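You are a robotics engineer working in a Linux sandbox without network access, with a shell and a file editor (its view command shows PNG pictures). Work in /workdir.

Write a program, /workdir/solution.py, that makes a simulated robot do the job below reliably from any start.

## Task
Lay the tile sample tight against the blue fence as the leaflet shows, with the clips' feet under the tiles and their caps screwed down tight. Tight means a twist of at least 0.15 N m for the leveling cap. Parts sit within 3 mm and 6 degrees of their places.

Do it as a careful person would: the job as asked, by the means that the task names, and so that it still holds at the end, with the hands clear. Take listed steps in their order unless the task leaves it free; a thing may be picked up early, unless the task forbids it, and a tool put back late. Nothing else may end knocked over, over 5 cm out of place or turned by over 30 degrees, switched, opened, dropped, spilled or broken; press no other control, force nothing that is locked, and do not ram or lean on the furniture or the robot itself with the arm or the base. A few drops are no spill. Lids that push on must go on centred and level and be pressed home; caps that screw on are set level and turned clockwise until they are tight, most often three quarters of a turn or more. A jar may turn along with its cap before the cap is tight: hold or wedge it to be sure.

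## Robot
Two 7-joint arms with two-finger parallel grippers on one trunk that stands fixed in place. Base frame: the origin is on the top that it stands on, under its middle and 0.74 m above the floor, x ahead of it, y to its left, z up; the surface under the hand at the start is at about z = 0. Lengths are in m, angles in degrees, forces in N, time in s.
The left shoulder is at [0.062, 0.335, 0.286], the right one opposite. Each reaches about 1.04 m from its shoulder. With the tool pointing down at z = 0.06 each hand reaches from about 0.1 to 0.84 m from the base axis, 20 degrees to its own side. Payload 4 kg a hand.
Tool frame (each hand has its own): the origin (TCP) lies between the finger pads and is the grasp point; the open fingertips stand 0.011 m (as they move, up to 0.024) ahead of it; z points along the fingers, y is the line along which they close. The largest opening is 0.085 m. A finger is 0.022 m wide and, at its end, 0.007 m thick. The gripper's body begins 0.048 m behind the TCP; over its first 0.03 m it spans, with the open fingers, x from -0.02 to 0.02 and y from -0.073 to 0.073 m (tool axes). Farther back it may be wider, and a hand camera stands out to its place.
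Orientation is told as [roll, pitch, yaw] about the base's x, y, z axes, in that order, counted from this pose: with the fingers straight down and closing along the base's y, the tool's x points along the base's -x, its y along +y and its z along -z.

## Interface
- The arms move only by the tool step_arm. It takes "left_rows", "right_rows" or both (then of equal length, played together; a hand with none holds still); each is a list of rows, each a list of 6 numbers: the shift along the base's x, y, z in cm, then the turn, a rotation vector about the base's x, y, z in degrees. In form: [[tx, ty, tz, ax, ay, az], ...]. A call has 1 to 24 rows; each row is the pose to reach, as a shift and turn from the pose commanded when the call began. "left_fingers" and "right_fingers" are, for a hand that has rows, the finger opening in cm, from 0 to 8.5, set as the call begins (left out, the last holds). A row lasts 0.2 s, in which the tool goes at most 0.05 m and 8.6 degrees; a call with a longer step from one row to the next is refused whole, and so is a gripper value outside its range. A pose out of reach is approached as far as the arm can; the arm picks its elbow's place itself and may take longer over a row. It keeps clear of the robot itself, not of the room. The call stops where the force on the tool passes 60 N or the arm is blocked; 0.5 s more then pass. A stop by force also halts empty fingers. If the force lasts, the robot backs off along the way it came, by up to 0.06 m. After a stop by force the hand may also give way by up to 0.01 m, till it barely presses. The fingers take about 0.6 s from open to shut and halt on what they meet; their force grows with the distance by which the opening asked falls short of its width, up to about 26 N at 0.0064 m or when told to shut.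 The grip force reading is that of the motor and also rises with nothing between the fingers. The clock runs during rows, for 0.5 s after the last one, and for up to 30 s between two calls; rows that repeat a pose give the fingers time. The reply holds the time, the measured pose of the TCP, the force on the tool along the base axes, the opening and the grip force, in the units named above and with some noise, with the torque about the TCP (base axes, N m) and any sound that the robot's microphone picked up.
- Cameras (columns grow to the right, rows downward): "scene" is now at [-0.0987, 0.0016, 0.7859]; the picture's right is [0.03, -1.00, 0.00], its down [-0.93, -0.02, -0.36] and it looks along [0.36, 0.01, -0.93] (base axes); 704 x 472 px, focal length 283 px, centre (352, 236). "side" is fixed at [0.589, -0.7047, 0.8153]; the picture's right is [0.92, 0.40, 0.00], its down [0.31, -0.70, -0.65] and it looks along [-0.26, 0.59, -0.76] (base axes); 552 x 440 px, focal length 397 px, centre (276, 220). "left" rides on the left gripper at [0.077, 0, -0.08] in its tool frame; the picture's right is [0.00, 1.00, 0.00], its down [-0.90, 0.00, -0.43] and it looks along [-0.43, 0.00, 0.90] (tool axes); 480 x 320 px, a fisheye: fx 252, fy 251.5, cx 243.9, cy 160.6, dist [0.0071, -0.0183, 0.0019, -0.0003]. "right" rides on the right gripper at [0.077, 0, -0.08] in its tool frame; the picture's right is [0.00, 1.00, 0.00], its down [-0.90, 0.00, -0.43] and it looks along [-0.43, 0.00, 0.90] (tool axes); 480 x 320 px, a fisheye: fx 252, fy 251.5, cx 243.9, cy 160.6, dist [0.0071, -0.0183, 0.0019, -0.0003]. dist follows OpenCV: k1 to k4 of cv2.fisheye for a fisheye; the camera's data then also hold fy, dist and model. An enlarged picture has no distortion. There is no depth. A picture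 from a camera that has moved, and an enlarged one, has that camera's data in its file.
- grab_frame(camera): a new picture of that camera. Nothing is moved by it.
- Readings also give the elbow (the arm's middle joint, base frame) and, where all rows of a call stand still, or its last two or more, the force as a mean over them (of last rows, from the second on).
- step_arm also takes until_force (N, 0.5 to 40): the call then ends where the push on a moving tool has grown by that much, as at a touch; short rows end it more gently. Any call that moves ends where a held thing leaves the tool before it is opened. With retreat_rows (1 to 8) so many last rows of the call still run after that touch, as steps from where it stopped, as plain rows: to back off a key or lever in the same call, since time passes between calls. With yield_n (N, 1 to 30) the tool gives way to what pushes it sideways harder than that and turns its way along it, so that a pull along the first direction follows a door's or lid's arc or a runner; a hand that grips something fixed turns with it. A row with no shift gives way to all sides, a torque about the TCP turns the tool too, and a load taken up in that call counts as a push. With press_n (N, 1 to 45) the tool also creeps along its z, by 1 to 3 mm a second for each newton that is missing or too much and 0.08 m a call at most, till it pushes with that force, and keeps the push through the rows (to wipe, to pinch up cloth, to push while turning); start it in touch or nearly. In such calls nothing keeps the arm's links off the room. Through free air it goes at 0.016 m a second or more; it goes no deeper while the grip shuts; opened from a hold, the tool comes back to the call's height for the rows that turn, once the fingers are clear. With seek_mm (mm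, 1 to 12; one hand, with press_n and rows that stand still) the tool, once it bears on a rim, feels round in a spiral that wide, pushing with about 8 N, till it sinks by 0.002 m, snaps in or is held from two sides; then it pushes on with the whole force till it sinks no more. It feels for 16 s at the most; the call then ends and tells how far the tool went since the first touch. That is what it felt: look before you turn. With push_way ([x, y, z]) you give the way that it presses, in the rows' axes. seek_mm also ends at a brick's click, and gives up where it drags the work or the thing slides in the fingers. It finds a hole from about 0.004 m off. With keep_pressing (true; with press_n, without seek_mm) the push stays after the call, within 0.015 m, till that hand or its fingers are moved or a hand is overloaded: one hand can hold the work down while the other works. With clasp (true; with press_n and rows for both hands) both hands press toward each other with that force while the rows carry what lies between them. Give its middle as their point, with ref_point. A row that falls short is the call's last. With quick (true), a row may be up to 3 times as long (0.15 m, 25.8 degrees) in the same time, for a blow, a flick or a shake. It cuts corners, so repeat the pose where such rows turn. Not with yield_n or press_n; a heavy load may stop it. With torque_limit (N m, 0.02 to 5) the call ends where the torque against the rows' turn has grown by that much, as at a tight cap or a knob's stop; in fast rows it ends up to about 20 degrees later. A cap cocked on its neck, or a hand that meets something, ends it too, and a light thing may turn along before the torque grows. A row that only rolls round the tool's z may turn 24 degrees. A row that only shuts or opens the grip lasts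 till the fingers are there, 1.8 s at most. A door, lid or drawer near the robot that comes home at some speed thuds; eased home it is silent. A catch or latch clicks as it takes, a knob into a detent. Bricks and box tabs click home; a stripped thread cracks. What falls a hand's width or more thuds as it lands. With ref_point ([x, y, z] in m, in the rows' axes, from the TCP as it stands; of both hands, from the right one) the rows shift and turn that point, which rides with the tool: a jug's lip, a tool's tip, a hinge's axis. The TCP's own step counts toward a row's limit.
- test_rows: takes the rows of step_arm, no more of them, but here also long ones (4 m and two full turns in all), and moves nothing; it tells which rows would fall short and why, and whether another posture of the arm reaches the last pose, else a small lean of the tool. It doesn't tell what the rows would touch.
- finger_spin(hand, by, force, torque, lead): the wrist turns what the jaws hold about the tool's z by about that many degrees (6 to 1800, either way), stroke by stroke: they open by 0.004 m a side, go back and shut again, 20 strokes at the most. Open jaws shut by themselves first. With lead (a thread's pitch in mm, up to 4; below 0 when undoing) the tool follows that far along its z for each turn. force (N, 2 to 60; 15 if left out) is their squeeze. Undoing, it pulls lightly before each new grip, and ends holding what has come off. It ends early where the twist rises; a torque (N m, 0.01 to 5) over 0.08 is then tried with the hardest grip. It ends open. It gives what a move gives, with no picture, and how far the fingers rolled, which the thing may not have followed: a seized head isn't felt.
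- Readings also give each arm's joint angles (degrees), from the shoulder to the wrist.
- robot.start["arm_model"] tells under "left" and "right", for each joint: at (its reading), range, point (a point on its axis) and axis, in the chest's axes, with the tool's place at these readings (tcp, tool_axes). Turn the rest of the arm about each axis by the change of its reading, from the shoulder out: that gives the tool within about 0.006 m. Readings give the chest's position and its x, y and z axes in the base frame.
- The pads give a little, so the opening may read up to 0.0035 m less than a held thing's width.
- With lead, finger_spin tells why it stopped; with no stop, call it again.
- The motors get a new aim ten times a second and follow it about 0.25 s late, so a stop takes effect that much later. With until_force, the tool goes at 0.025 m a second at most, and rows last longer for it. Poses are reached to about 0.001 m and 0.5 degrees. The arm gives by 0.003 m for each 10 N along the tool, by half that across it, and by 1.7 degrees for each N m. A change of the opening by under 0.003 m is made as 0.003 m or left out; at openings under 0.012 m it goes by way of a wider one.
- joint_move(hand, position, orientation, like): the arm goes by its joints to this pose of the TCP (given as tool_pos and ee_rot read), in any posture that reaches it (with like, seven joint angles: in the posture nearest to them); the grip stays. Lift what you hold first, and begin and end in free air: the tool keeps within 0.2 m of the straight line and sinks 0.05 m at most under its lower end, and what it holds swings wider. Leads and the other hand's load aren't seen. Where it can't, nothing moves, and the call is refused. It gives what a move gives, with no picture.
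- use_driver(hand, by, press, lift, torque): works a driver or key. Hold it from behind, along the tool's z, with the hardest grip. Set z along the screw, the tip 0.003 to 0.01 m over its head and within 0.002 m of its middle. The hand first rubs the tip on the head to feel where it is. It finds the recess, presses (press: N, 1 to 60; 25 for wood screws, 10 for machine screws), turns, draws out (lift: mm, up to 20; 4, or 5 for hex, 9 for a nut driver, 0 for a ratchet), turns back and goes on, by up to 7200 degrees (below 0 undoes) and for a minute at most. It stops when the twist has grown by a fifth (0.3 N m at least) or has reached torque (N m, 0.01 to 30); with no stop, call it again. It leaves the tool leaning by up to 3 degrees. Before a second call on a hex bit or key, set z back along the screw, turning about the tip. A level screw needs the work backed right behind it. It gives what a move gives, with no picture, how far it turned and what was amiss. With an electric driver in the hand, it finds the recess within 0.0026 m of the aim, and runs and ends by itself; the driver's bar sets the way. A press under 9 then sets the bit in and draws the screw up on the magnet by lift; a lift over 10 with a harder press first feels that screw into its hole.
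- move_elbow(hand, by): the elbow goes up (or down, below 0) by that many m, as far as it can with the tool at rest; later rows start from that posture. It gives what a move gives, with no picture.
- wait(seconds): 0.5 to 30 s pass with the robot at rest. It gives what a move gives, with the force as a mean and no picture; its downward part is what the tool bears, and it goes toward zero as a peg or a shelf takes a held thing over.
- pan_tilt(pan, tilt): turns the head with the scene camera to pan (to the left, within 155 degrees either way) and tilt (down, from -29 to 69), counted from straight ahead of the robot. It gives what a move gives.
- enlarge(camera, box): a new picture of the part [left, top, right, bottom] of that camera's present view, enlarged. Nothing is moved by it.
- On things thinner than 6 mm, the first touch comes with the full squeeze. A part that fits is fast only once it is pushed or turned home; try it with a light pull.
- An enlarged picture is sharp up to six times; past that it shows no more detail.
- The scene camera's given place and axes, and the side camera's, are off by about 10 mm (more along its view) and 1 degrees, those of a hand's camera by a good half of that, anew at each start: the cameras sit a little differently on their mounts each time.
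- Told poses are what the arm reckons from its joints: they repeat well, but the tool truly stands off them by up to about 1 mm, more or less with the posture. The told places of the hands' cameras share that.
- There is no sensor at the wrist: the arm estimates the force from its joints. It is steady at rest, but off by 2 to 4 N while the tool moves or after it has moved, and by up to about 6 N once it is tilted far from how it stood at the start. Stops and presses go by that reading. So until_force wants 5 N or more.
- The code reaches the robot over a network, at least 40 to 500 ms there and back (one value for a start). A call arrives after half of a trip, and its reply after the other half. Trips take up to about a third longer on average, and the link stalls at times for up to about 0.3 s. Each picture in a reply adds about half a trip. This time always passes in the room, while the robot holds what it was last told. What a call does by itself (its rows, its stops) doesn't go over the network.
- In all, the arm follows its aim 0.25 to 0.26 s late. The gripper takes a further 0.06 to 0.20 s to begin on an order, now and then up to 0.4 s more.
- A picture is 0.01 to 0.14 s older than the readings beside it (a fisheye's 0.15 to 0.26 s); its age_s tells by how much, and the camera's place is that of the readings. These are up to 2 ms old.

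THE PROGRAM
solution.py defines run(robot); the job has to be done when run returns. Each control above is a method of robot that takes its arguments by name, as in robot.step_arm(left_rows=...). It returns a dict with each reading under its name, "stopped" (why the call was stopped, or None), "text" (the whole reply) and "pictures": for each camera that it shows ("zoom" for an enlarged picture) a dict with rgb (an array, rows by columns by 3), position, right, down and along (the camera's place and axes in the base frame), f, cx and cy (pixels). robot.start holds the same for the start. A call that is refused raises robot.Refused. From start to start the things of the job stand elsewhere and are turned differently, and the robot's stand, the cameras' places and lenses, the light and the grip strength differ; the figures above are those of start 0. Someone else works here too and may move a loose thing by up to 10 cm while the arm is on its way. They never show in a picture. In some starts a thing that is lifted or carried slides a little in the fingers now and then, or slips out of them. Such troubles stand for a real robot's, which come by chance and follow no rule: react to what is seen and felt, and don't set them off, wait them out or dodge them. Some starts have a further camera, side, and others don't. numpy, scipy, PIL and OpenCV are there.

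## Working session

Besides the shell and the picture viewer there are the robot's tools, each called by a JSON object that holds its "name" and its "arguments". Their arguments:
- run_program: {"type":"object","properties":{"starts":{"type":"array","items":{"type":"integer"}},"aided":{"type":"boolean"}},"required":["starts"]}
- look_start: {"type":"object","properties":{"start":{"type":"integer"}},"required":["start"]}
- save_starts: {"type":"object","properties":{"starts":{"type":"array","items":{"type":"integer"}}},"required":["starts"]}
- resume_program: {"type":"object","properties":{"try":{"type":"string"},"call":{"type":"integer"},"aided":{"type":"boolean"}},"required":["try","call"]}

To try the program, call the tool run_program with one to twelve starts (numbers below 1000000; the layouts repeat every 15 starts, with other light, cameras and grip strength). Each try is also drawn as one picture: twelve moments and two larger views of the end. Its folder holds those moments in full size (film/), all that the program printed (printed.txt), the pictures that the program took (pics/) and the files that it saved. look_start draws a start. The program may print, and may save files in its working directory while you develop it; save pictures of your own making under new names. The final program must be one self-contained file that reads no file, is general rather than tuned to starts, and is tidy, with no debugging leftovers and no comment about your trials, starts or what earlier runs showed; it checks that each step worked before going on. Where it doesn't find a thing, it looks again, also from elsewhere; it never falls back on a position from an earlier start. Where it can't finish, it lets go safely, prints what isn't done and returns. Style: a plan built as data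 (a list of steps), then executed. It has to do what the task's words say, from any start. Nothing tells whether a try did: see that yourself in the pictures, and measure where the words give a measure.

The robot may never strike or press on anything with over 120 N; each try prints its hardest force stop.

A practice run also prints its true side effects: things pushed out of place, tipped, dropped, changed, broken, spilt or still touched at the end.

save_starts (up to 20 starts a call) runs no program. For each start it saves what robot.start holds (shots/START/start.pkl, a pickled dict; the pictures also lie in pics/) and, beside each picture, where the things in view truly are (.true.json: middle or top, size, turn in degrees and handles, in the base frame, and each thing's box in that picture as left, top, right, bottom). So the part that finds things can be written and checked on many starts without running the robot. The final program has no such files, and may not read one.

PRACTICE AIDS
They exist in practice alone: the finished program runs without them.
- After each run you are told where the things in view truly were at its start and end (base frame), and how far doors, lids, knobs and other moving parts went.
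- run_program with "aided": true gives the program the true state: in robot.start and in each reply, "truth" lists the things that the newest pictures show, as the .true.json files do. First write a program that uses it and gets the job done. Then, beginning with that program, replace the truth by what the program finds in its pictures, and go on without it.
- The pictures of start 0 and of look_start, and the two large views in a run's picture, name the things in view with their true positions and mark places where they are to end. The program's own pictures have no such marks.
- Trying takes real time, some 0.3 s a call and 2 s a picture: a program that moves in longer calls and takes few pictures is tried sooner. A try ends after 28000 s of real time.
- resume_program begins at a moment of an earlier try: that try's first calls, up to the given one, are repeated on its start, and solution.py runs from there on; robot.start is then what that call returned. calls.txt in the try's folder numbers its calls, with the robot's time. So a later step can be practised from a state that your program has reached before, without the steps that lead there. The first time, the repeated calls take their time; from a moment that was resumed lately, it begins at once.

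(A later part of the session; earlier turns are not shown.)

View /workdir/v/m0.png

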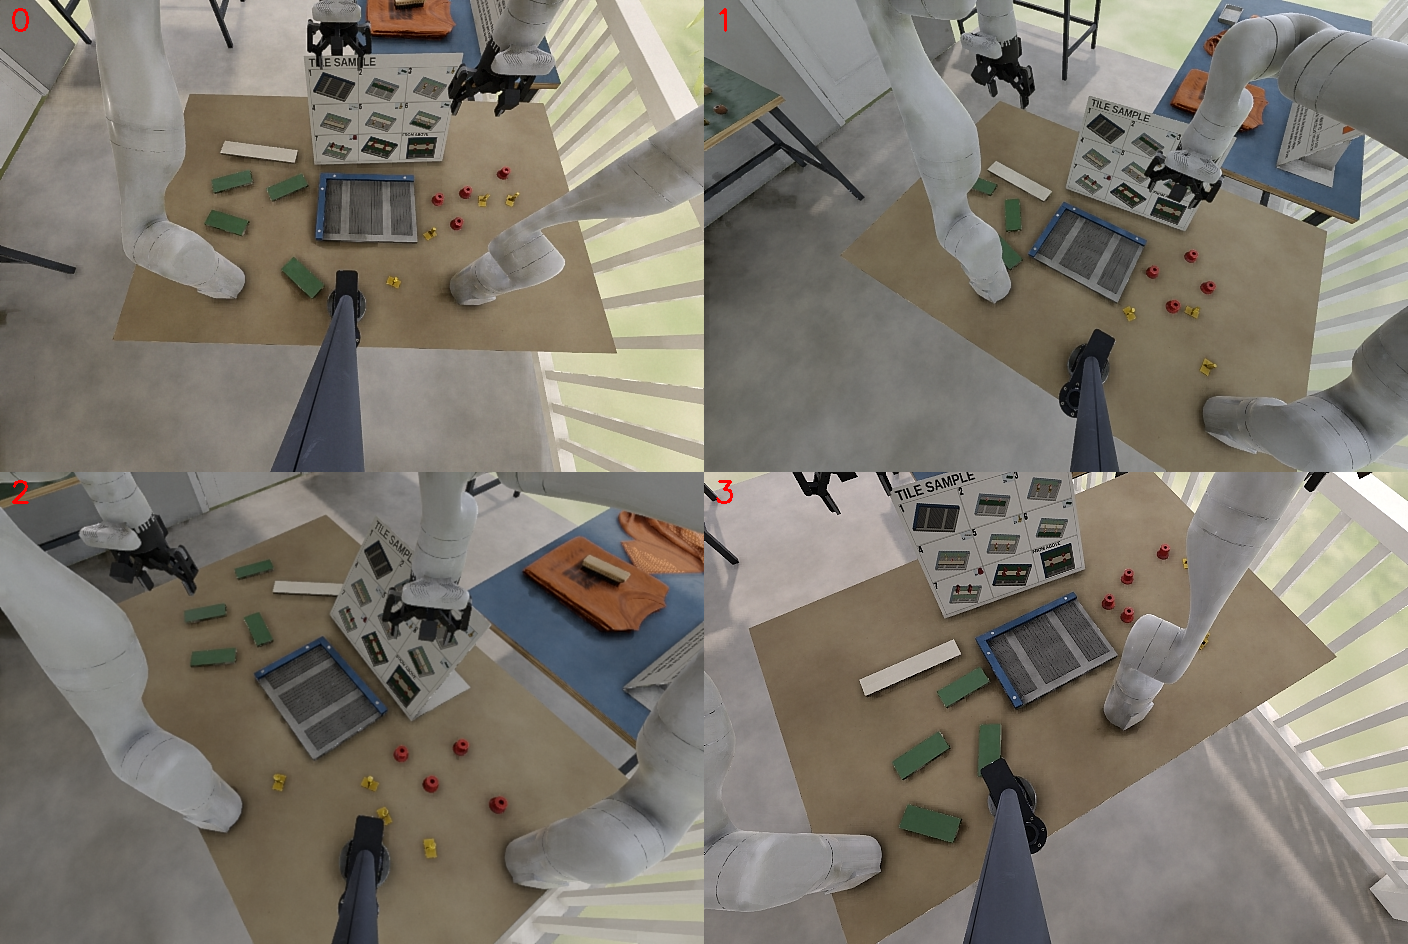

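View /workdir/v/m1.png

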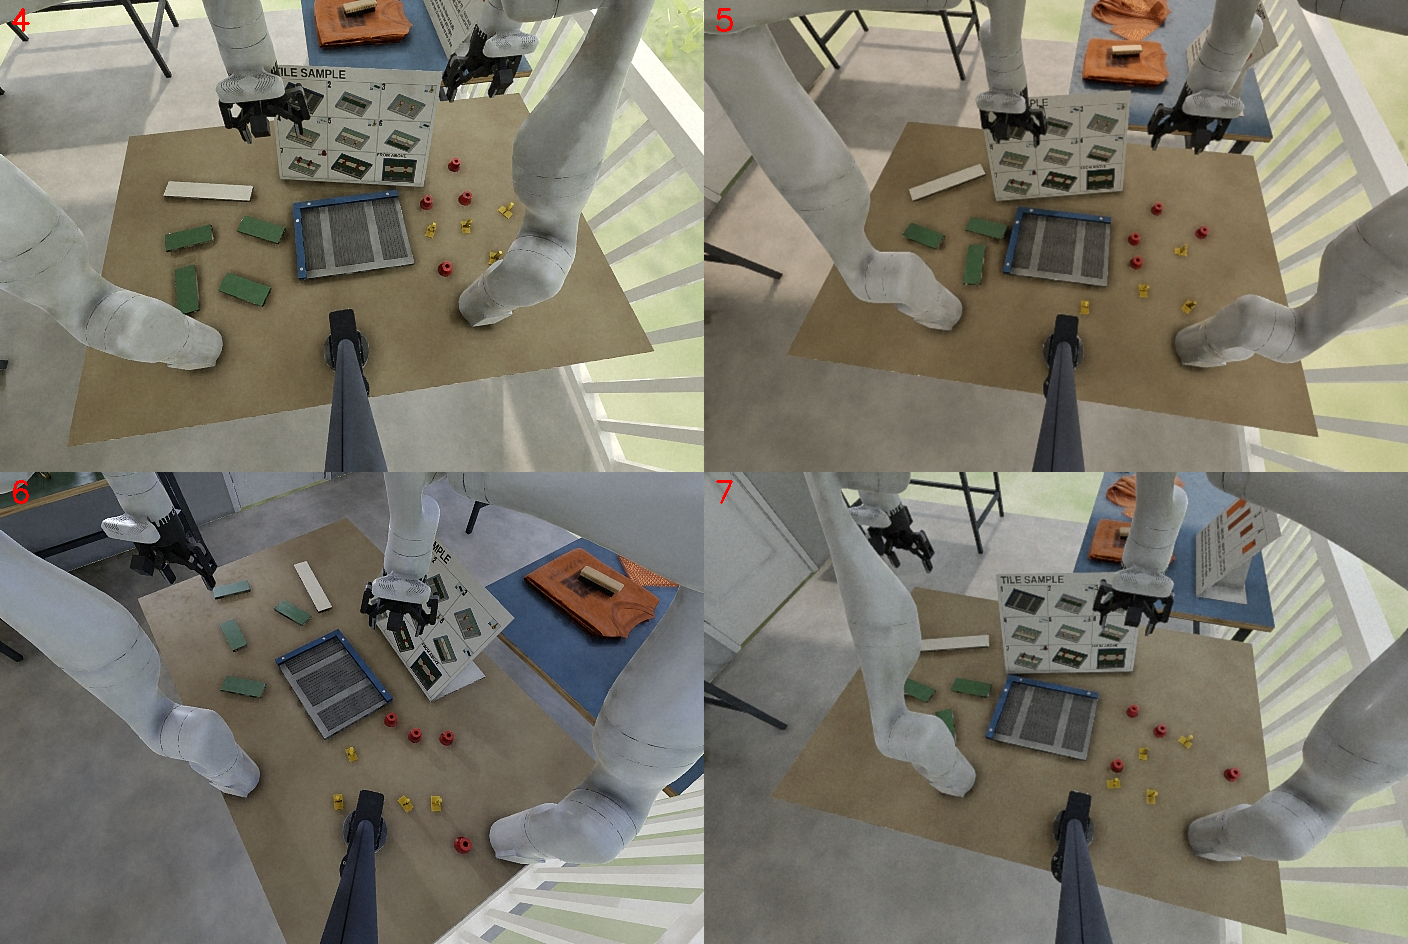

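View /workdir/v/m2.png

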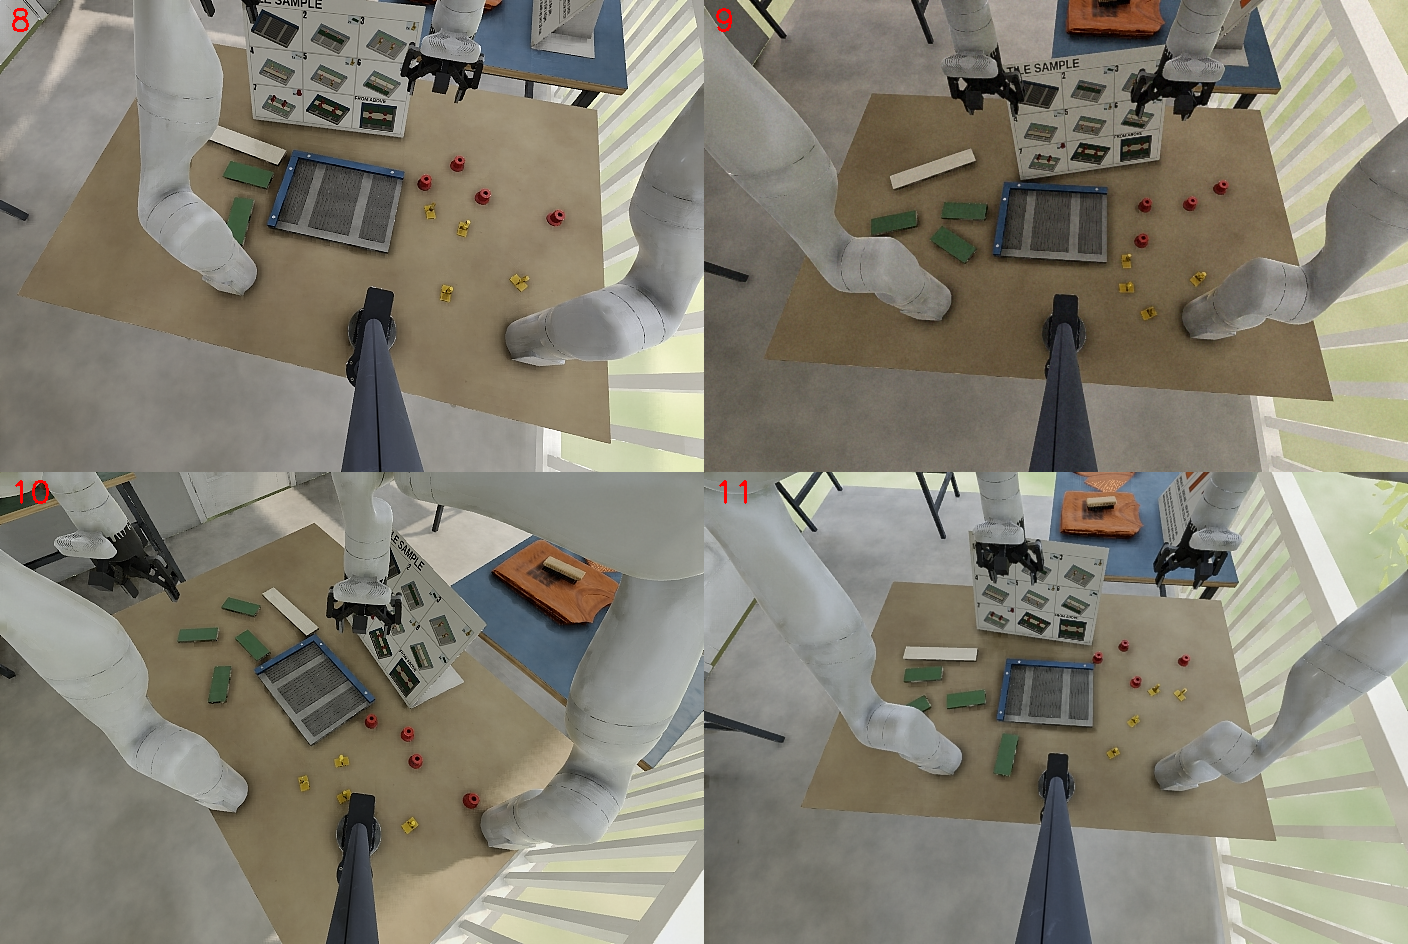

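View /workdir/v/m3.png

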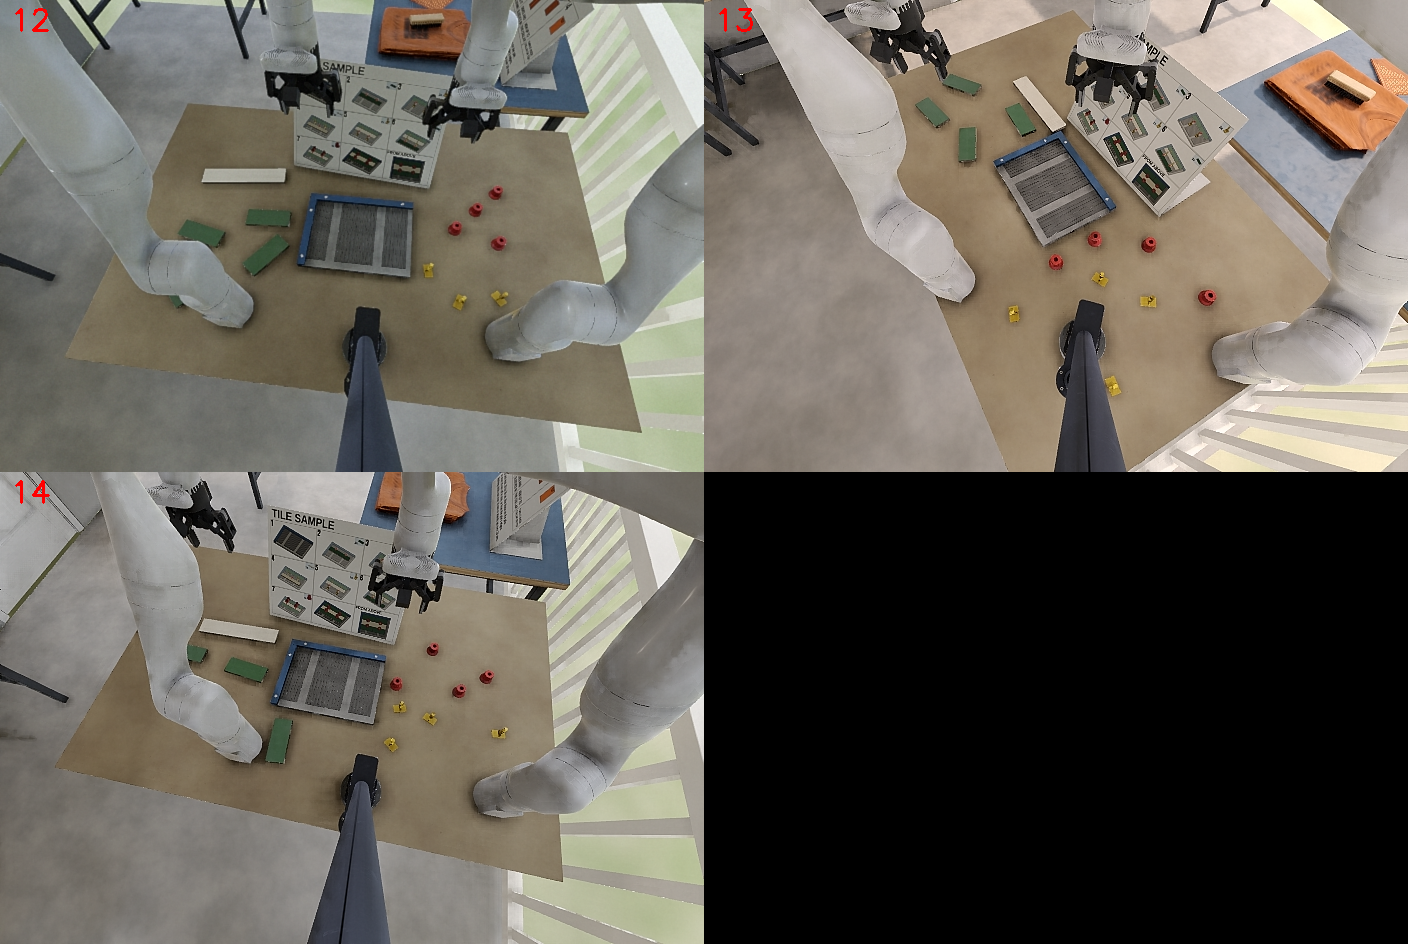

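```bash
cd /workdir; python3 -c "
import json,glob
for s in range(15):
    T={}
    for f in glob.glob(f'shots/{s}/pics/*.true.json'):
        for t in json.load(open(f))['things']:
            T[(t['name'],tuple(t['centre']))]=t
    print(s)
    for k in sorted(T): print('   ',k[0][:14],k[1],T[k]['yaw'],T[k]['size'] if s<1 or 'leaf' in k[0] else '', {a:b for a,b in T[k].items() if a not in ('name','centre','size','yaw','tilt','foot_top_z','box')})
"
cat > solution.py <<'E'
import numpy as np, cv2
def run(robot):
    r=robot.step_arm(left_rows=[[0,2*i,0.3*i,0,0,0] for i in range(1,16)])
    print(r['text']); print({k:v for k,v in r.items() if k not in('text','pictures')}, list(r['pictures']))
    for box in ([300,50,466,168],[305,66,360,106],[355,66,412,106],[405,66,462,106],[308,102,360,138],[355,102,410,138],[402,102,456,138],[310,130,362,166],[355,130,408,166],[398,130,450,166],[310,168,425,248]):
        z=robot.enlarge(camera='scene',box=box)
        print(z['text'], {k:(v if k!='rgb' else v.shape) for k,v in z['pictures']['zoom'].items()})
    print(z.get('truth'))
E
```

```text
0
    leveling cap (0.25, -0.322, 0.014) 96.0 [0.036, 0.034, 0.028] {}
    leveling cap (0.331, -0.273, 0.014) -64.0 [0.036, 0.034, 0.028] {}
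    leveling cap (0.358, -0.362, 0.014) -165.0 [0.036, 0.034, 0.028] {}
    leveling cap (0.433, -0.493, 0.014) 101.0 [0.036, 0.034, 0.028] {}
    leveling clip (0.07, -0.129, 0.023) 156.0 [0.022, 0.036, 0.046] {}
    leveling clip (0.216, -0.241, 0.023) -148.0 [0.022, 0.036, 0.046] {}
    leveling clip (0.333, -0.413, 0.023) -95.0 [0.022, 0.036, 0.046] {}
    leveling clip (0.337, -0.501, 0.023) -113.0 [0.022, 0.036, 0.046] {}
    long cream flo (0.493, 0.304, 0.005) -97.0 [0.25, 0.05, 0.01] {}
    short green fl (0.076, 0.124, 0.005) -131.0 [0.125, 0.05, 0.01] {}
    short green fl (0.235, 0.364, 0.005) -106.0 [0.125, 0.05, 0.01] {}
    short green fl (0.362, 0.198, 0.005) -61.0 [0.125, 0.05, 0.01] {}
    short green fl (0.378, 0.373, 0.005) -70.0 [0.125, 0.05, 0.01] {}
    tile leaflet (0.561, -0.084, 0.133) -86.0 [0.42, 0.193, 0.265] {}
1
    leveling cap (0.256, -0.139, 0.014) 88.0  {}
    leveling cap (0.325, -0.054, 0.014) 151.0  {}
    leveling cap (0.36, -0.209, 0.014) 51.0  {}
    leveling cap (0.433, -0.138, 0.014) 73.0  {}
    leveling clip (0.079, -0.011, 0.023) -159.0  {}
    leveling clip (0.151, -0.266, 0.023) -96.0  {}
    leveling clip (0.179, -0.042, 0.023) 144.0  {}
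    leveling clip (0.269, -0.192, 0.023) 0.0  {}
    long cream flo (0.417, 0.481, 0.005) -94.0  {}
    short green fl (0.161, 0.369, 0.005) -107.0  {}
    short green fl (0.168, 0.567, 0.005) -8.0  {}
    short green fl (0.287, 0.42, 0.005) -143.0  {}
    short green fl (0.331, 0.593, 0.005) -83.0  {}
    tile leaflet (0.588, 0.123, 0.133) -84.0 [0.42, 0.193, 0.265] {}
2
    leveling cap (0.166, -0.272, 0.014) -32.0  {}
    leveling cap (0.189, -0.124, 0.014) 115.0  {}
    leveling cap (0.251, -0.051, 0.014) -11.0  {}
    leveling cap (0.291, -0.19, 0.014) 159.0  {}
    leveling clip (0.053, -0.131, 0.023) -76.0  {}
    leveling clip (0.103, -0.029, 0.023) 123.0  {}
    leveling clip (0.14, 0.218, 0.023) -94.0  {}
    leveling clip (0.169, 0.012, 0.023) -14.0  {}
    long cream flo (0.764, 0.276, 0.005) 95.0  {}
    short green fl (0.457, 0.493, 0.005) 106.0  {}
    short green fl (0.577, 0.4, 0.005) -144.0  {}
    short green fl (0.612, 0.577, 0.005) -66.0  {}
    short green fl (0.825, 0.489, 0.005) 122.0  {}
    tile leaflet (0.568, -0.004, 0.133) -140.0 [0.42, 0.193, 0.265] {}
3
    leveling cap (0.276, -0.492, 0.014) -104.0  {}
    leveling cap (0.338, -0.471, 0.014) -35.0  {}
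    leveling cap (0.383, -0.566, 0.014) 149.0  {}
    leveling cap (0.406, -0.709, 0.014) 36.0  {}
    leveling clip (0.111, -0.615, 0.023) -162.0  {}
    leveling clip (0.173, -0.45, 0.023) -94.0  {}
    leveling clip (0.191, -0.545, 0.023) -35.0  {}
    leveling clip (0.342, -0.75, 0.023) 63.0  {}
    long cream flo (0.42, 0.069, 0.005) -92.0  {}
    short green fl (0.049, 0.174, 0.005) -135.0  {}
    short green fl (0.13, -0.006, 0.005) 152.0  {}
    short green fl (0.198, 0.134, 0.005) -84.0  {}
    short green fl (0.305, -0.021, 0.005) -86.0  {}
    tile leaflet (0.59, -0.281, 0.133) -96.0 [0.42, 0.193, 0.265] {}
4
    leveling cap (0.162, -0.276, 0.014) 1.0  {}
    leveling cap (0.358, -0.388, 0.014) 29.0  {}
    leveling cap (0.361, -0.277, 0.014) -35.0  {}
    leveling cap (0.477, -0.39, 0.014) -144.0  {}
    leveling clip (0.172, -0.409, 0.023) -115.0  {}
    leveling clip (0.273, -0.364, 0.023) -101.0  {}
    leveling clip (0.275, -0.267, 0.023) 59.0  {}
    leveling clip (0.303, -0.487, 0.023) 123.0  {}
    long cream flo (0.493, 0.334, 0.005) 78.0  {}
    short green fl (0.184, 0.232, 0.005) 62.0  {}
    short green fl (0.205, 0.374, 0.005) 9.0  {}
    short green fl (0.346, 0.187, 0.005) -116.0  {}
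    short green fl (0.349, 0.38, 0.005) -83.0  {}
    tile leaflet (0.557, -0.097, 0.133) -102.0 [0.42, 0.193, 0.265] {}
5
    leveling cap (0.271, -0.182, 0.014) 66.0  {}
    leveling cap (0.347, -0.175, 0.014) -32.0  {}
    leveling cap (0.397, -0.38, 0.014) 18.0  {}
    leveling cap (0.465, -0.246, 0.014) -63.0  {}
    leveling clip (0.123, -0.045, 0.023) 91.0  {}
    leveling clip (0.162, -0.325, 0.023) -128.0  {}
    leveling clip (0.191, -0.203, 0.023) 94.0  {}
    leveling clip (0.327, -0.315, 0.023) 177.0  {}
    long cream flo (0.482, 0.453, 0.005) 124.0  {}
    short green fl (0.125, 0.446, 0.005) 4.0  {}
    short green fl (0.205, 0.286, 0.005) -173.0  {}
    short green fl (0.273, 0.465, 0.005) -104.0  {}
    short green fl (0.326, 0.28, 0.005) -98.0  {}
    tile leaflet (0.572, 0.092, 0.133) -77.0 [0.42, 0.193, 0.265] {}
6
    leveling cap (0.023, -0.224, 0.014) 27.0  {}
    leveling cap (0.266, -0.082, 0.014) -75.0  {}
    leveling cap (0.277, -0.165, 0.014) -141.0  {}
    leveling cap (0.298, -0.012, 0.014) -173.0  {}
    leveling clip (0.054, 0.076, 0.023) 109.0  {}
    leveling clip (0.086, -0.084, 0.023) 139.0  {}
    leveling clip (0.103, -0.156, 0.023) -82.0  {}
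    leveling clip (0.179, 0.072, 0.023) -55.0  {}
    long cream flo (0.75, 0.343, 0.005) 37.0  {}
    short green fl (0.309, 0.423, 0.005) 91.0  {}
    short green fl (0.485, 0.527, 0.005) -137.0  {}
    short green fl (0.615, 0.372, 0.005) -113.0  {}
    short green fl (0.672, 0.612, 0.005) 121.0  {}
    tile leaflet (0.603, -0.053, 0.133) -141.0 [0.42, 0.193, 0.265] {}
7
    leveling cap (0.192, -0.088, 0.014) -90.0  {}
    leveling cap (0.239, -0.397, 0.014) -96.0  {}
    leveling cap (0.326, -0.198, 0.014) -54.0  {}
    leveling cap (0.373, -0.112, 0.014) -2.0  {}
    leveling clip (0.13, -0.187, 0.023) 95.0  {}
    leveling clip (0.141, -0.085, 0.023) 15.0  {}
    leveling clip (0.246, -0.156, 0.023) 94.0  {}
    leveling clip (0.31, -0.273, 0.023) 146.0  {}
    long cream flo (0.501, 0.53, 0.005) 109.0  {}
    short green fl (0.174, 0.581, 0.005) -151.0  {}
    short green fl (0.191, 0.423, 0.005) -151.0  {}
    short green fl (0.295, 0.572, 0.005) -101.0  {}
    short green fl (0.343, 0.401, 0.005) -89.0  {}
    tile leaflet (0.569, 0.131, 0.133) -75.0 [0.42, 0.193, 0.265] {}
8
    leveling cap (0.369, -0.383, 0.014) 151.0  {}
    leveling cap (0.388, -0.204, 0.014) -142.0  {}
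    leveling cap (0.395, -0.056, 0.014) 144.0  {}
    leveling cap (0.47, -0.132, 0.014) -72.0  {}
    leveling clip (0.124, -0.147, 0.023) 88.0  {}
    leveling clip (0.186, -0.306, 0.023) -40.0  {}
    leveling clip (0.291, -0.167, 0.023) -95.0  {}
    leveling clip (0.319, -0.082, 0.023) 110.0  {}
    long cream flo (0.407, 0.444, 0.005) -100.0  {}
    short green fl (0.144, 0.498, 0.005) 173.0  {}
    short green fl (0.187, 0.371, 0.005) 6.0  {}
    short green fl (0.316, 0.637, 0.005) 20.0  {}
    short green fl (0.317, 0.391, 0.005) -94.0  {}
    tile leaflet (0.605, 0.239, 0.133) -86.0 [0.42, 0.193, 0.265] {}
9
    leveling cap (0.254, -0.193, 0.014) 168.0  {}
    leveling cap (0.363, -0.208, 0.014) -60.0  {}
    leveling cap (0.375, -0.332, 0.014) 30.0  {}
    leveling cap (0.433, -0.425, 0.014) -166.0  {}
    leveling clip (0.065, -0.204, 0.023) 27.0  {}
    leveling clip (0.125, -0.152, 0.023) -176.0  {}
    leveling clip (0.16, -0.331, 0.023) 44.0  {}
    leveling clip (0.196, -0.152, 0.023) 94.0  {}
    long cream flo (0.45, 0.415, 0.005) -63.0  {}
    short green fl (0.127, 0.454, 0.005) 161.0  {}
    short green fl (0.213, 0.308, 0.005) 60.0  {}
    short green fl (0.266, 0.484, 0.005) -74.0  {}
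    short green fl (0.314, 0.296, 0.005) -89.0  {}
    tile leaflet (0.57, -0.031, 0.133) -77.0 [0.42, 0.193, 0.265] {}
10
    leveling cap (0.112, -0.263, 0.014) 33.0  {}
    leveling cap (0.195, -0.126, 0.014) -143.0  {}
    leveling cap (0.268, -0.102, 0.014) 161.0  {}
    leveling cap (0.293, -0.001, 0.014) -162.0  {}
    leveling clip (0.037, -0.118, 0.023) 42.0  {}
    leveling clip (0.084, 0.044, 0.023) 36.0  {}
    leveling clip (0.104, 0.15, 0.023) -67.0  {}
    leveling clip (0.171, 0.064, 0.023) -161.0  {}
    long cream flo (0.667, 0.311, 0.005) 49.0  {}
    short green fl (0.359, 0.449, 0.005) -170.0  {}
    short green fl (0.511, 0.395, 0.005) 50.0  {}
    short green fl (0.529, 0.578, 0.005) 101.0  {}
    short green fl (0.665, 0.477, 0.005) -101.0  {}
    tile leaflet (0.575, -0.061, 0.133) -145.0 [0.42, 0.193, 0.265] {}
11
    leveling cap (0.354, -0.244, 0.014) -97.0  {}
    leveling cap (0.441, -0.116, 0.014) -157.0  {}
    leveling cap (0.451, -0.414, 0.014) -165.0  {}
    leveling cap (0.497, -0.208, 0.014) -126.0  {}
    leveling clip (0.111, -0.164, 0.023) 31.0  {}
    leveling clip (0.217, -0.23, 0.023) 42.0  {}
    leveling clip (0.319, -0.386, 0.023) -51.0  {}
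    leveling clip (0.329, -0.303, 0.023) -147.0  {}
    long cream flo (0.419, 0.428, 0.005) -88.0  {}
    short green fl (0.085, 0.153, 0.005) -5.0  {}
    short green fl (0.201, 0.476, 0.005) -52.0  {}
    short green fl (0.254, 0.307, 0.005) -78.0  {}
    short green fl (0.335, 0.467, 0.005) -82.0  {}
    tile leaflet (0.612, 0.105, 0.133) -96.0 [0.42, 0.193, 0.265] {}
12
    leveling cap (0.31, -0.335, 0.014) -50.0  {}
    leveling cap (0.343, -0.219, 0.014) 53.0  {}
    leveling cap (0.409, -0.279, 0.014) -111.0  {}
    leveling cap (0.475, -0.34, 0.014) -18.0  {}
    leveling clip (0.117, -0.451, 0.023) -102.0  {}
    leveling clip (0.138, -0.226, 0.023) 65.0  {}
    leveling clip (0.158, -0.325, 0.023) -53.0  {}
    leveling clip (0.213, -0.147, 0.023) -82.0  {}
    long cream flo (0.457, 0.412, 0.005) -84.0  {}
    short green fl (0.102, 0.5, 0.005) 46.0  {}
    short green fl (0.209, 0.285, 0.005) 142.0  {}
    short green fl (0.251, 0.479, 0.005) -102.0  {}
    short green fl (0.321, 0.305, 0.005) -86.0  {}
    tile leaflet (0.59, 0.052, 0.133) -96.0 [0.42, 0.193, 0.265] {}
13
    leveling cap (0.171, 0.107, 0.014) -27.0  {}
    leveling cap (0.181, -0.261, 0.014) -3.0  {}
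    leveling cap (0.257, 0.028, 0.014) -50.0  {}
    leveling cap (0.278, -0.108, 0.014) -16.0  {}
    leveling clip (-0.066, -0.086, 0.023) 127.0  {}
    leveling clip (0.023, 0.168, 0.023) -65.0  {}
    leveling clip (0.135, -0.13, 0.023) 10.0  {}
    leveling clip (0.158, -0.008, 0.023) 162.0  {}
    long cream flo (0.671, 0.304, 0.005) -133.0  {}
    short green fl (0.46, 0.461, 0.005) -159.0  {}
    short green fl (0.549, 0.615, 0.005) 57.0  {}
    short green fl (0.593, 0.339, 0.005) -137.0  {}
    short green fl (0.685, 0.571, 0.005) 80.0  {}
    tile leaflet (0.575, -0.021, 0.133) -130.0 [0.42, 0.193, 0.265] {}
14
    leveling cap (0.327, -0.045, 0.014) -15.0  {}
    leveling cap (0.341, -0.228, 0.014) 4.0  {}
    leveling cap (0.405, -0.306, 0.014) -114.0  {}
    leveling cap (0.47, -0.138, 0.014) 92.0  {}
    leveling clip (0.143, -0.058, 0.023) 140.0  {}
    leveling clip (0.235, -0.346, 0.023) 7.0  {}
    leveling clip (0.24, -0.154, 0.023) -26.0  {}
    leveling clip (0.253, -0.066, 0.023) 17.0  {}
    long cream flo (0.411, 0.475, 0.005) -89.0  {}
    short green fl (0.091, 0.242, 0.005) -175.0  {}
    short green fl (0.127, 0.479, 0.005) 87.0  {}
    short green fl (0.281, 0.404, 0.005) -97.0  {}
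    short green fl (0.302, 0.607, 0.005) -92.0  {}
    tile leaflet (0.576, 0.184, 0.133) -94.0 [0.42, 0.193, 0.265] {}
```

{"name": "run_program", "arguments": {"starts": [0], "aided": true}}

```text
start 0: the program ran to its end; ended at 6 s after 12 calls; force stops 0; side effects: none; picture: runs/002_start0/film.png
truly, at the start (base frame, m): short green floor tile middle [0.076, 0.124, 0.005], turned -131.0 degrees; short green floor tile middle [0.235, 0.364, 0.005], turned -106.0 degrees; short green floor tile middle [0.362, 0.198, 0.005], turned -61.0 degrees; short green floor tile middle [0.378, 0.373, 0.005], turned -70.0 degrees; long cream floor tile middle [0.493, 0.304, 0.005], turned -97.0 degrees; leveling clip middle [0.07, -0.129, 0.023], turned 156.0 degrees; leveling clip middle [0.216, -0.241, 0.023], turned -148.0 degrees; leveling clip middle [0.333, -0.413, 0.023], turned -95.0 degrees; leveling clip middle [0.337, -0.501, 0.023], turned -113.0 degrees; leveling cap middle [0.331, -0.273, 0.014], turned -64.0 degrees; leveling cap middle [0.25, -0.322, 0.014], turned 96.0 degrees; leveling cap middle [0.358, -0.362, 0.014], turned -165.0 degrees; leveling cap middle [0.433, -0.493, 0.014], turned 101.0 degrees; tile leaflet middle [0.561, -0.084, 0.133], turned -86.0 degrees
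truly, at the end (base frame, m): short green floor tile middle [0.076, 0.124, 0.005], turned -131.0 degrees; short green floor tile middle [0.235, 0.364, 0.005], turned -106.0 degrees; short green floor tile middle [0.362, 0.198, 0.005], turned -61.0 degrees; short green floor tile middle [0.378, 0.373, 0.005], turned -70.0 degrees; long cream floor tile middle [0.493, 0.304, 0.005], turned -97.0 degrees; leveling clip middle [0.07, -0.129, 0.023], turned 156.0 degrees; leveling clip middle [0.216, -0.241, 0.023], turned -148.0 degrees; leveling clip middle [0.333, -0.413, 0.023], turned -95.0 degrees; leveling clip middle [0.337, -0.501, 0.023], turned -113.0 degrees; leveling cap middle [0.331, -0.273, 0.014], turned -64.0 degrees; leveling cap middle [0.25, -0.322, 0.014], turned 96.0 degrees; leveling cap middle [0.358, -0.362, 0.014], turned -165.0 degrees; leveling cap middle [0.433, -0.493, 0.014], turned 101.0 degrees; tile leaflet middle [0.561, -0.084, 0.133], turned -86.0 degrees
-0.0242, -0.3624]), 'along': array([ 0.3622,  0.0094, -0.932 ]), 'f': 3709.5, 'cx': -592.0, 'cy': 1389.8, 'age_s': 0.038, 'rgb': (472, 704, 3)}
5.90 times; it has an f, cx and cy of its own {'position': array([-0.0987,  0.0016,  0.7859]), 'right': array([ 0.026 , -0.9997,  0.    ]), 'down': array([-0.9317, -0.0242, -0.3624]), 'along': array([ 0.3622,  0.0094, -0.932 ]), 'f': 1669.3, 'cx': 260.6, 'cy': 401.2, 'age_s': 0.034, 'rgb': (472, 704, 3)}
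[{'name': 'short green floor tile', 'centre': [0.076, 0.124, 0.005], 'size': [0.125, 0.05, 0.01], 'yaw': -131.0, 'tilt': 0, 'foot_top_z': [0.0, 0.01]}, {'name': 'short green floor tile', 'centre': [0.235, 0.364, 0.005], 'size': [0.125, 0.05, 0.01], 'yaw': -106.0, 'tilt': 0, 'foot_top_z': [0.0, 0.01]}, {'name': 'short green floor tile', 'centre': [0.362, 0.198, 0.005], 'size': [0.125, 0.05, 0.01], 'yaw': -61.0, 'tilt': 0, 'foot_top_z': [0.0, 0.01]}, {'name': 'short green floor tile', 'centre': [0.378, 0.373, 0.005], 'size': [0.125, 0.05, 0.01], 'yaw': -70.0, 'tilt': 0, 'foot_top_z': [0.0, 0.01]}, {'name': 'long cream floor tile', 'centre': [0.493, 0.304, 0.005], 'size': [0.25, 0.05, 0.01], 'yaw': -97.0, 'tilt': 0, 'foot_top_z': [0.0, 0.01]}, {'name': 'leveling clip', 'centre': [0.07, -0.129, 0.023], 'size': [0.022, 0.036, 0.046], 'yaw': 156.0, 'tilt': 0, 'foot_top_z': [0.0, 0.046]}, {'name': 'leveling clip', 'centre': [0.216, -0.241, 0.023], 'size': [0.022, 0.036, 0.046], 'yaw': -148.0, 'tilt': 0, 'foot_top_z': [0.0, 0.046]}, {'name': 'leveling clip', 'centre': [0.333, -0.413, 0.023], 'size': [0.022, 0.036, 0.046], 'yaw': -95.0, 'tilt': 0, 'foot_top_z': [0.0, 0.046]}, {'name': 'leveling clip', 'centre': [0.337, -0.501, 0.023], 'size': [0.022, 0.036, 0.046], 'yaw': -113.0, 'tilt': 0, 'foot_top_z': [0.0, 0.046]}, {'name': 'leveling cap', 'centre': [0.331, -0.273, 0.014], 'size': [0.036, 0.034, 0.028], 'yaw': -64.0, 'tilt': 0, 'foot_top_z': [0.0, 0.028]}, {'name': 'leveling cap', 'centre': [0.25, -0.322, 0.014], 'size': [0.036, 0.034, 0.028], 'yaw': 96.0, 'tilt': 0, 'foot_top_z': [0.0, 0.028]}, {'name': 'leveling cap', 'centre': [0.358, -0.362, 0.014], 'size': [0.036, 0.034, 0.028], 'yaw': -165.0, 'tilt': 0, 'foot_top_z': [0.0, 0.028]}, {'name': 'leveling cap', 'centre': [0.433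, -0.493, 0.014], 'size': [0.036, 0.034, 0.028], 'yaw': 101.0, 'tilt': 0, 'foot_top_z': [0.0, 0.028]}, {'name': 'tile leaflet', 'centre': [0.561, -0.084, 0.133], 'size': [0.42, 0.193, 0.265], 'yaw': -86.0, 'tilt': 0, 'foot_top_z': [0.0, 0.265]}]
```

```bash
cd /workdir; ls runs/002_start0 runs/002_start0/*; head -c 2500 runs/002_start0/printed.txt; cat runs/002_start0/calls.txt
```

```text
runs/002_start0/calls.txt
runs/002_start0/film.png
runs/002_start0/printed.txt
runs/002_start0/solution.py

runs/002_start0:
calls.txt
film
film.png
pics
printed.txt
solution.py

runs/002_start0/film:
00_0s.png
01_0s.png
02_0s.png
03_5s.png
04_5s.png
05_5s.png
06_5s.png
07_5s.png
08_5s.png
09_6s.png
10_6s.png
11_6s.png

runs/002_start0/pics:
000_left.json
000_left.png
000_right.json
000_right.png
000_scene.json
000_scene.png
000_side.json
000_side.png
002_zoom.json
002_zoom.png
003_zoom.json
003_zoom.png
004_zoom.json
004_zoom.png
005_zoom.json
005_zoom.png
006_zoom.json
006_zoom.png
007_zoom.json
007_zoom.png
008_zoom.json
008_zoom.png
010_zoom.json
010_zoom.png
011_zoom.json
011_zoom.png
012_zoom.json
012_zoom.png
013_zoom.json
013_zoom.png
time_s: 3.6
left_tool_pos: [0.5423, 0.3309, 0.3352]
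left_ee_rot: [-0.1, 0.0, 0.0]
left_force: [-0.6, 1.3, 0.6]
left_torque: [-0.17, -0.16, -0.07]
left_finger_gap: 0.0853
left_finger_force: 0.0
left_joint angles: [-14.2, 25.6, -23.2, 70.5, 9.7, 85.8, 172.4]
left_elbow: [0.2321, 0.3798, 0.6659]
right_tool_pos: [0.3743, -0.267, 0.3232]
right_ee_rot: [0.0, 0.0, 0.0]
right_force: [0.1, 0.0, -0.1]
right_torque: [0.0, 0.02, 0.0]
right_finger_gap: 0.0853
right_finger_force: 0.0
right_joint angles: [120.5, -32.4, 74.0, 103.1, 31.0, 87.2, 129.1]
right_elbow: [0.18, -0.515, 0.6448]
left joints allow a turn about the tool's z of: [40.0, -360.0]
chest position: [0.0, 0.0001, 0.2859]
chest axes: [[1.0, 0.0, 0.0], [0.0, 1.0, 0.0], [0.0, 0.0, 1.0]]
head pan, tilt: [1.5, 68.8]
{'stopped': None, 'time_s': 3.6, 'left_tool_pos': [0.5423, 0.3309, 0.3352], 'left_ee_rot': [-0.1, 0.0, 0.0], 'left_force': [-0.6, 1.3, 0.6], 'left_torque': [-0.17, -0.16, -0.07], 'left_finger_gap': 0.0853, 'left_finger_force': 0.0, 'left_joint angles': [-14.2, 25.6, -23.2, 70.5, 9.7, 85.8, 172.4], 'left_elbow': [0.2321, 0.3798, 0.6659], 'right_tool_pos': [0.3743, -0.267, 0.3232], 'right_ee_rot': [0.0, 0.0, 0.0], 'right_force': [0.1, 0.0, -0.1], 'right_torque': [0.0, 0.02, 0.0], 'right_finger_gap': 0.0853, 'right_finger_force': 0.0, 'right_joint angles': [120.5, -32.4, 74.0, 103.1, 31.0, 87.2, 129.1], 'right_elbow': [0.18, -0.515, 0.6448], "left joints allow a turn about the tool's z of": [40.0, -360.0], 'chest position': [0.0, 0.0001, 0.2859], 'chest axes': [[1.0, 0.0, 0.0], [0.0, 1.0, 0.0], [0.0, 0.0, 1.0]], 'head pan, tilt': [1.5, 68.8], 'truth': [{'name': 'short green floor tile', 'centre': [0.076, 0.124, 0.005], 'size': [0.125, 0.05, 0.01], 'yaw': -131.0, 'tilt': 0, 'foot_top_z': [0.0, 0.01]}, {'name': 'short green floor tile', 'centre': [0.235, 0.364, 0.005], 'size':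 [0.125, 0.05, 0.01], 'yaw': -106.0, 'tilt': 0, 'foot_top_z': [0.0, 0.01]}, {'name': 'short green floor tile', 'centre': [0.362, 0.198, 0.005], 'size': [0.125, 0.05, 0.01], 'yaw': -61.0, 'tilt': 0, 'foot_top_z': [0.0, 0.01]}, {'name': 'short green floor tile', 'centre': [0.378, 0.373, 0.005], 'size': [0.125, 0.05, 0.01], 'yaw': -70.0, 'tilt': 0, 'foot_top_z': [0.0, 0.01]}, {'name': 'long cream floor tile', 'centre': [0.493, 0.304, 0.005], 'size': [0.25, 0.05, 0.01], 'yaw': -97.0, 'tilt': 0, 'foot_top_z': [0.0, 0.01]}, {'name': 'leveling clip', 'centre': [0.07, -0.129, 0.023], 'size': [0.022, 0.036, 0.046], 'yaw': 156.0, 'tilt': 0, 'f1 3.6 s step_arm
2 3.8 s enlarge
3 4.0 s enlarge
4 4.2 s enlarge
5 4.5 s enlarge
6 4.7 s enlarge
7 4.9 s enlarge
8 5.2 s enlarge
9 5.4 s enlarge
10 5.6 s enlarge
11 5.9 s enlarge
12 6.1 s enlarge
```

View /workdir/runs/002_start0/film.png

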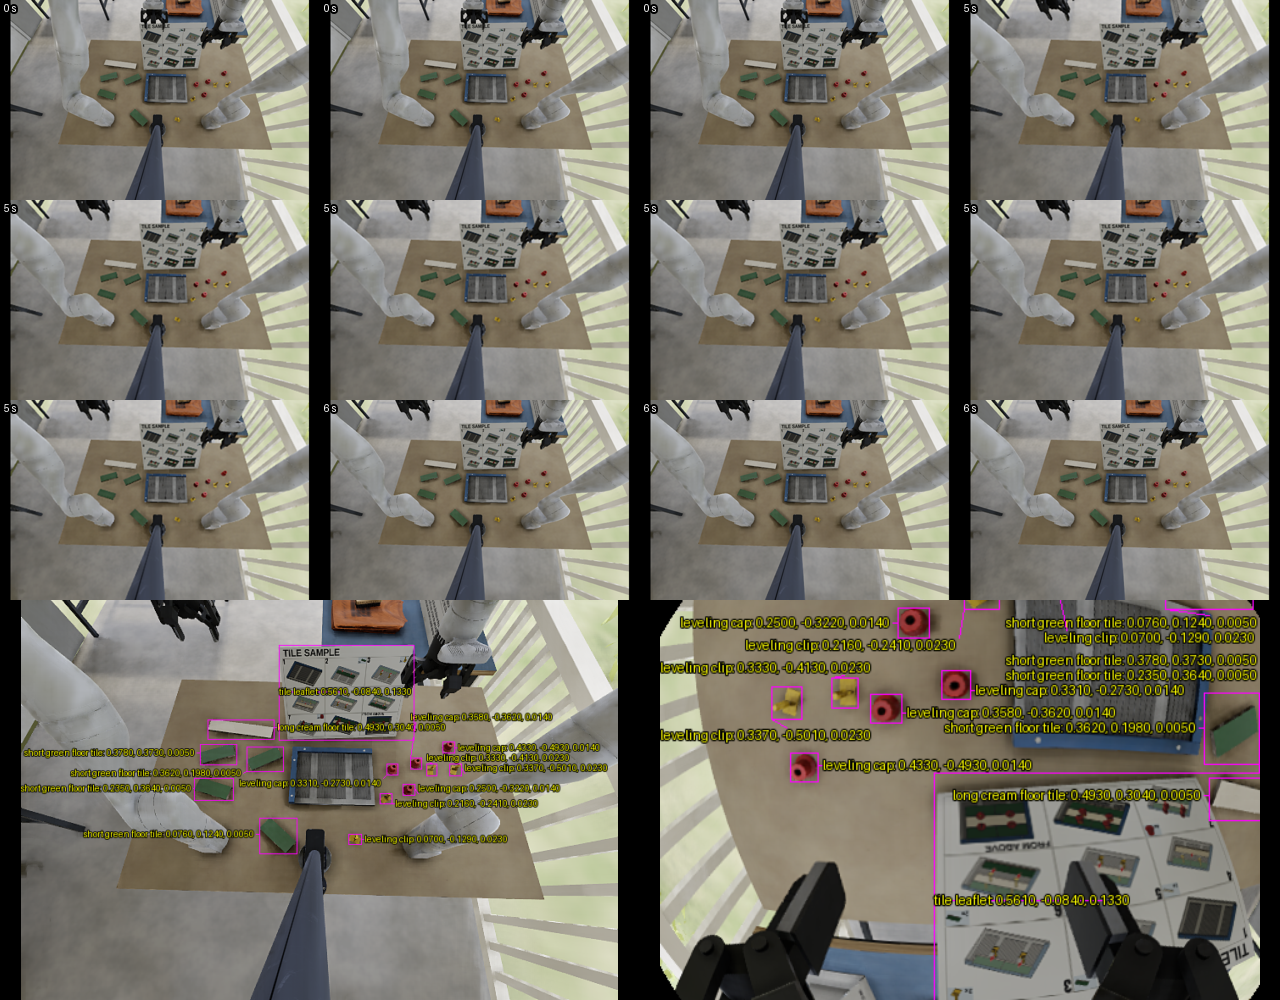

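View /workdir/runs/002_start0/pics/002_zoom.png

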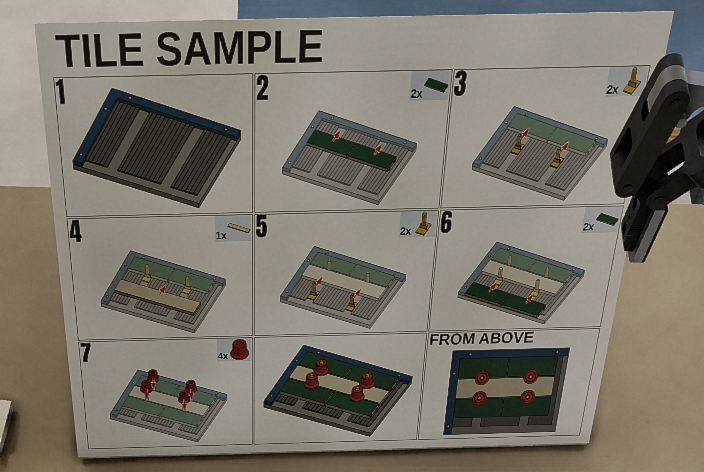

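```bash
cd /workdir; python3 -c "
import cv2,numpy as np
a=[cv2.imread(f'runs/002_start0/pics/{i:03d}_zoom.png') for i in (3,4,5,6,7,8,10,11,12,13)]
cv2.imwrite('v/a.png',np.vstack([np.hstack(a[0:2]),np.hstack(a[2:4])]))
cv2.imwrite('v/b.png',np.vstack([np.hstack(a[4:6]),np.hstack(a[6:8]),np.hstack(a[8:10])]))
"
```

```text
(no output)
```

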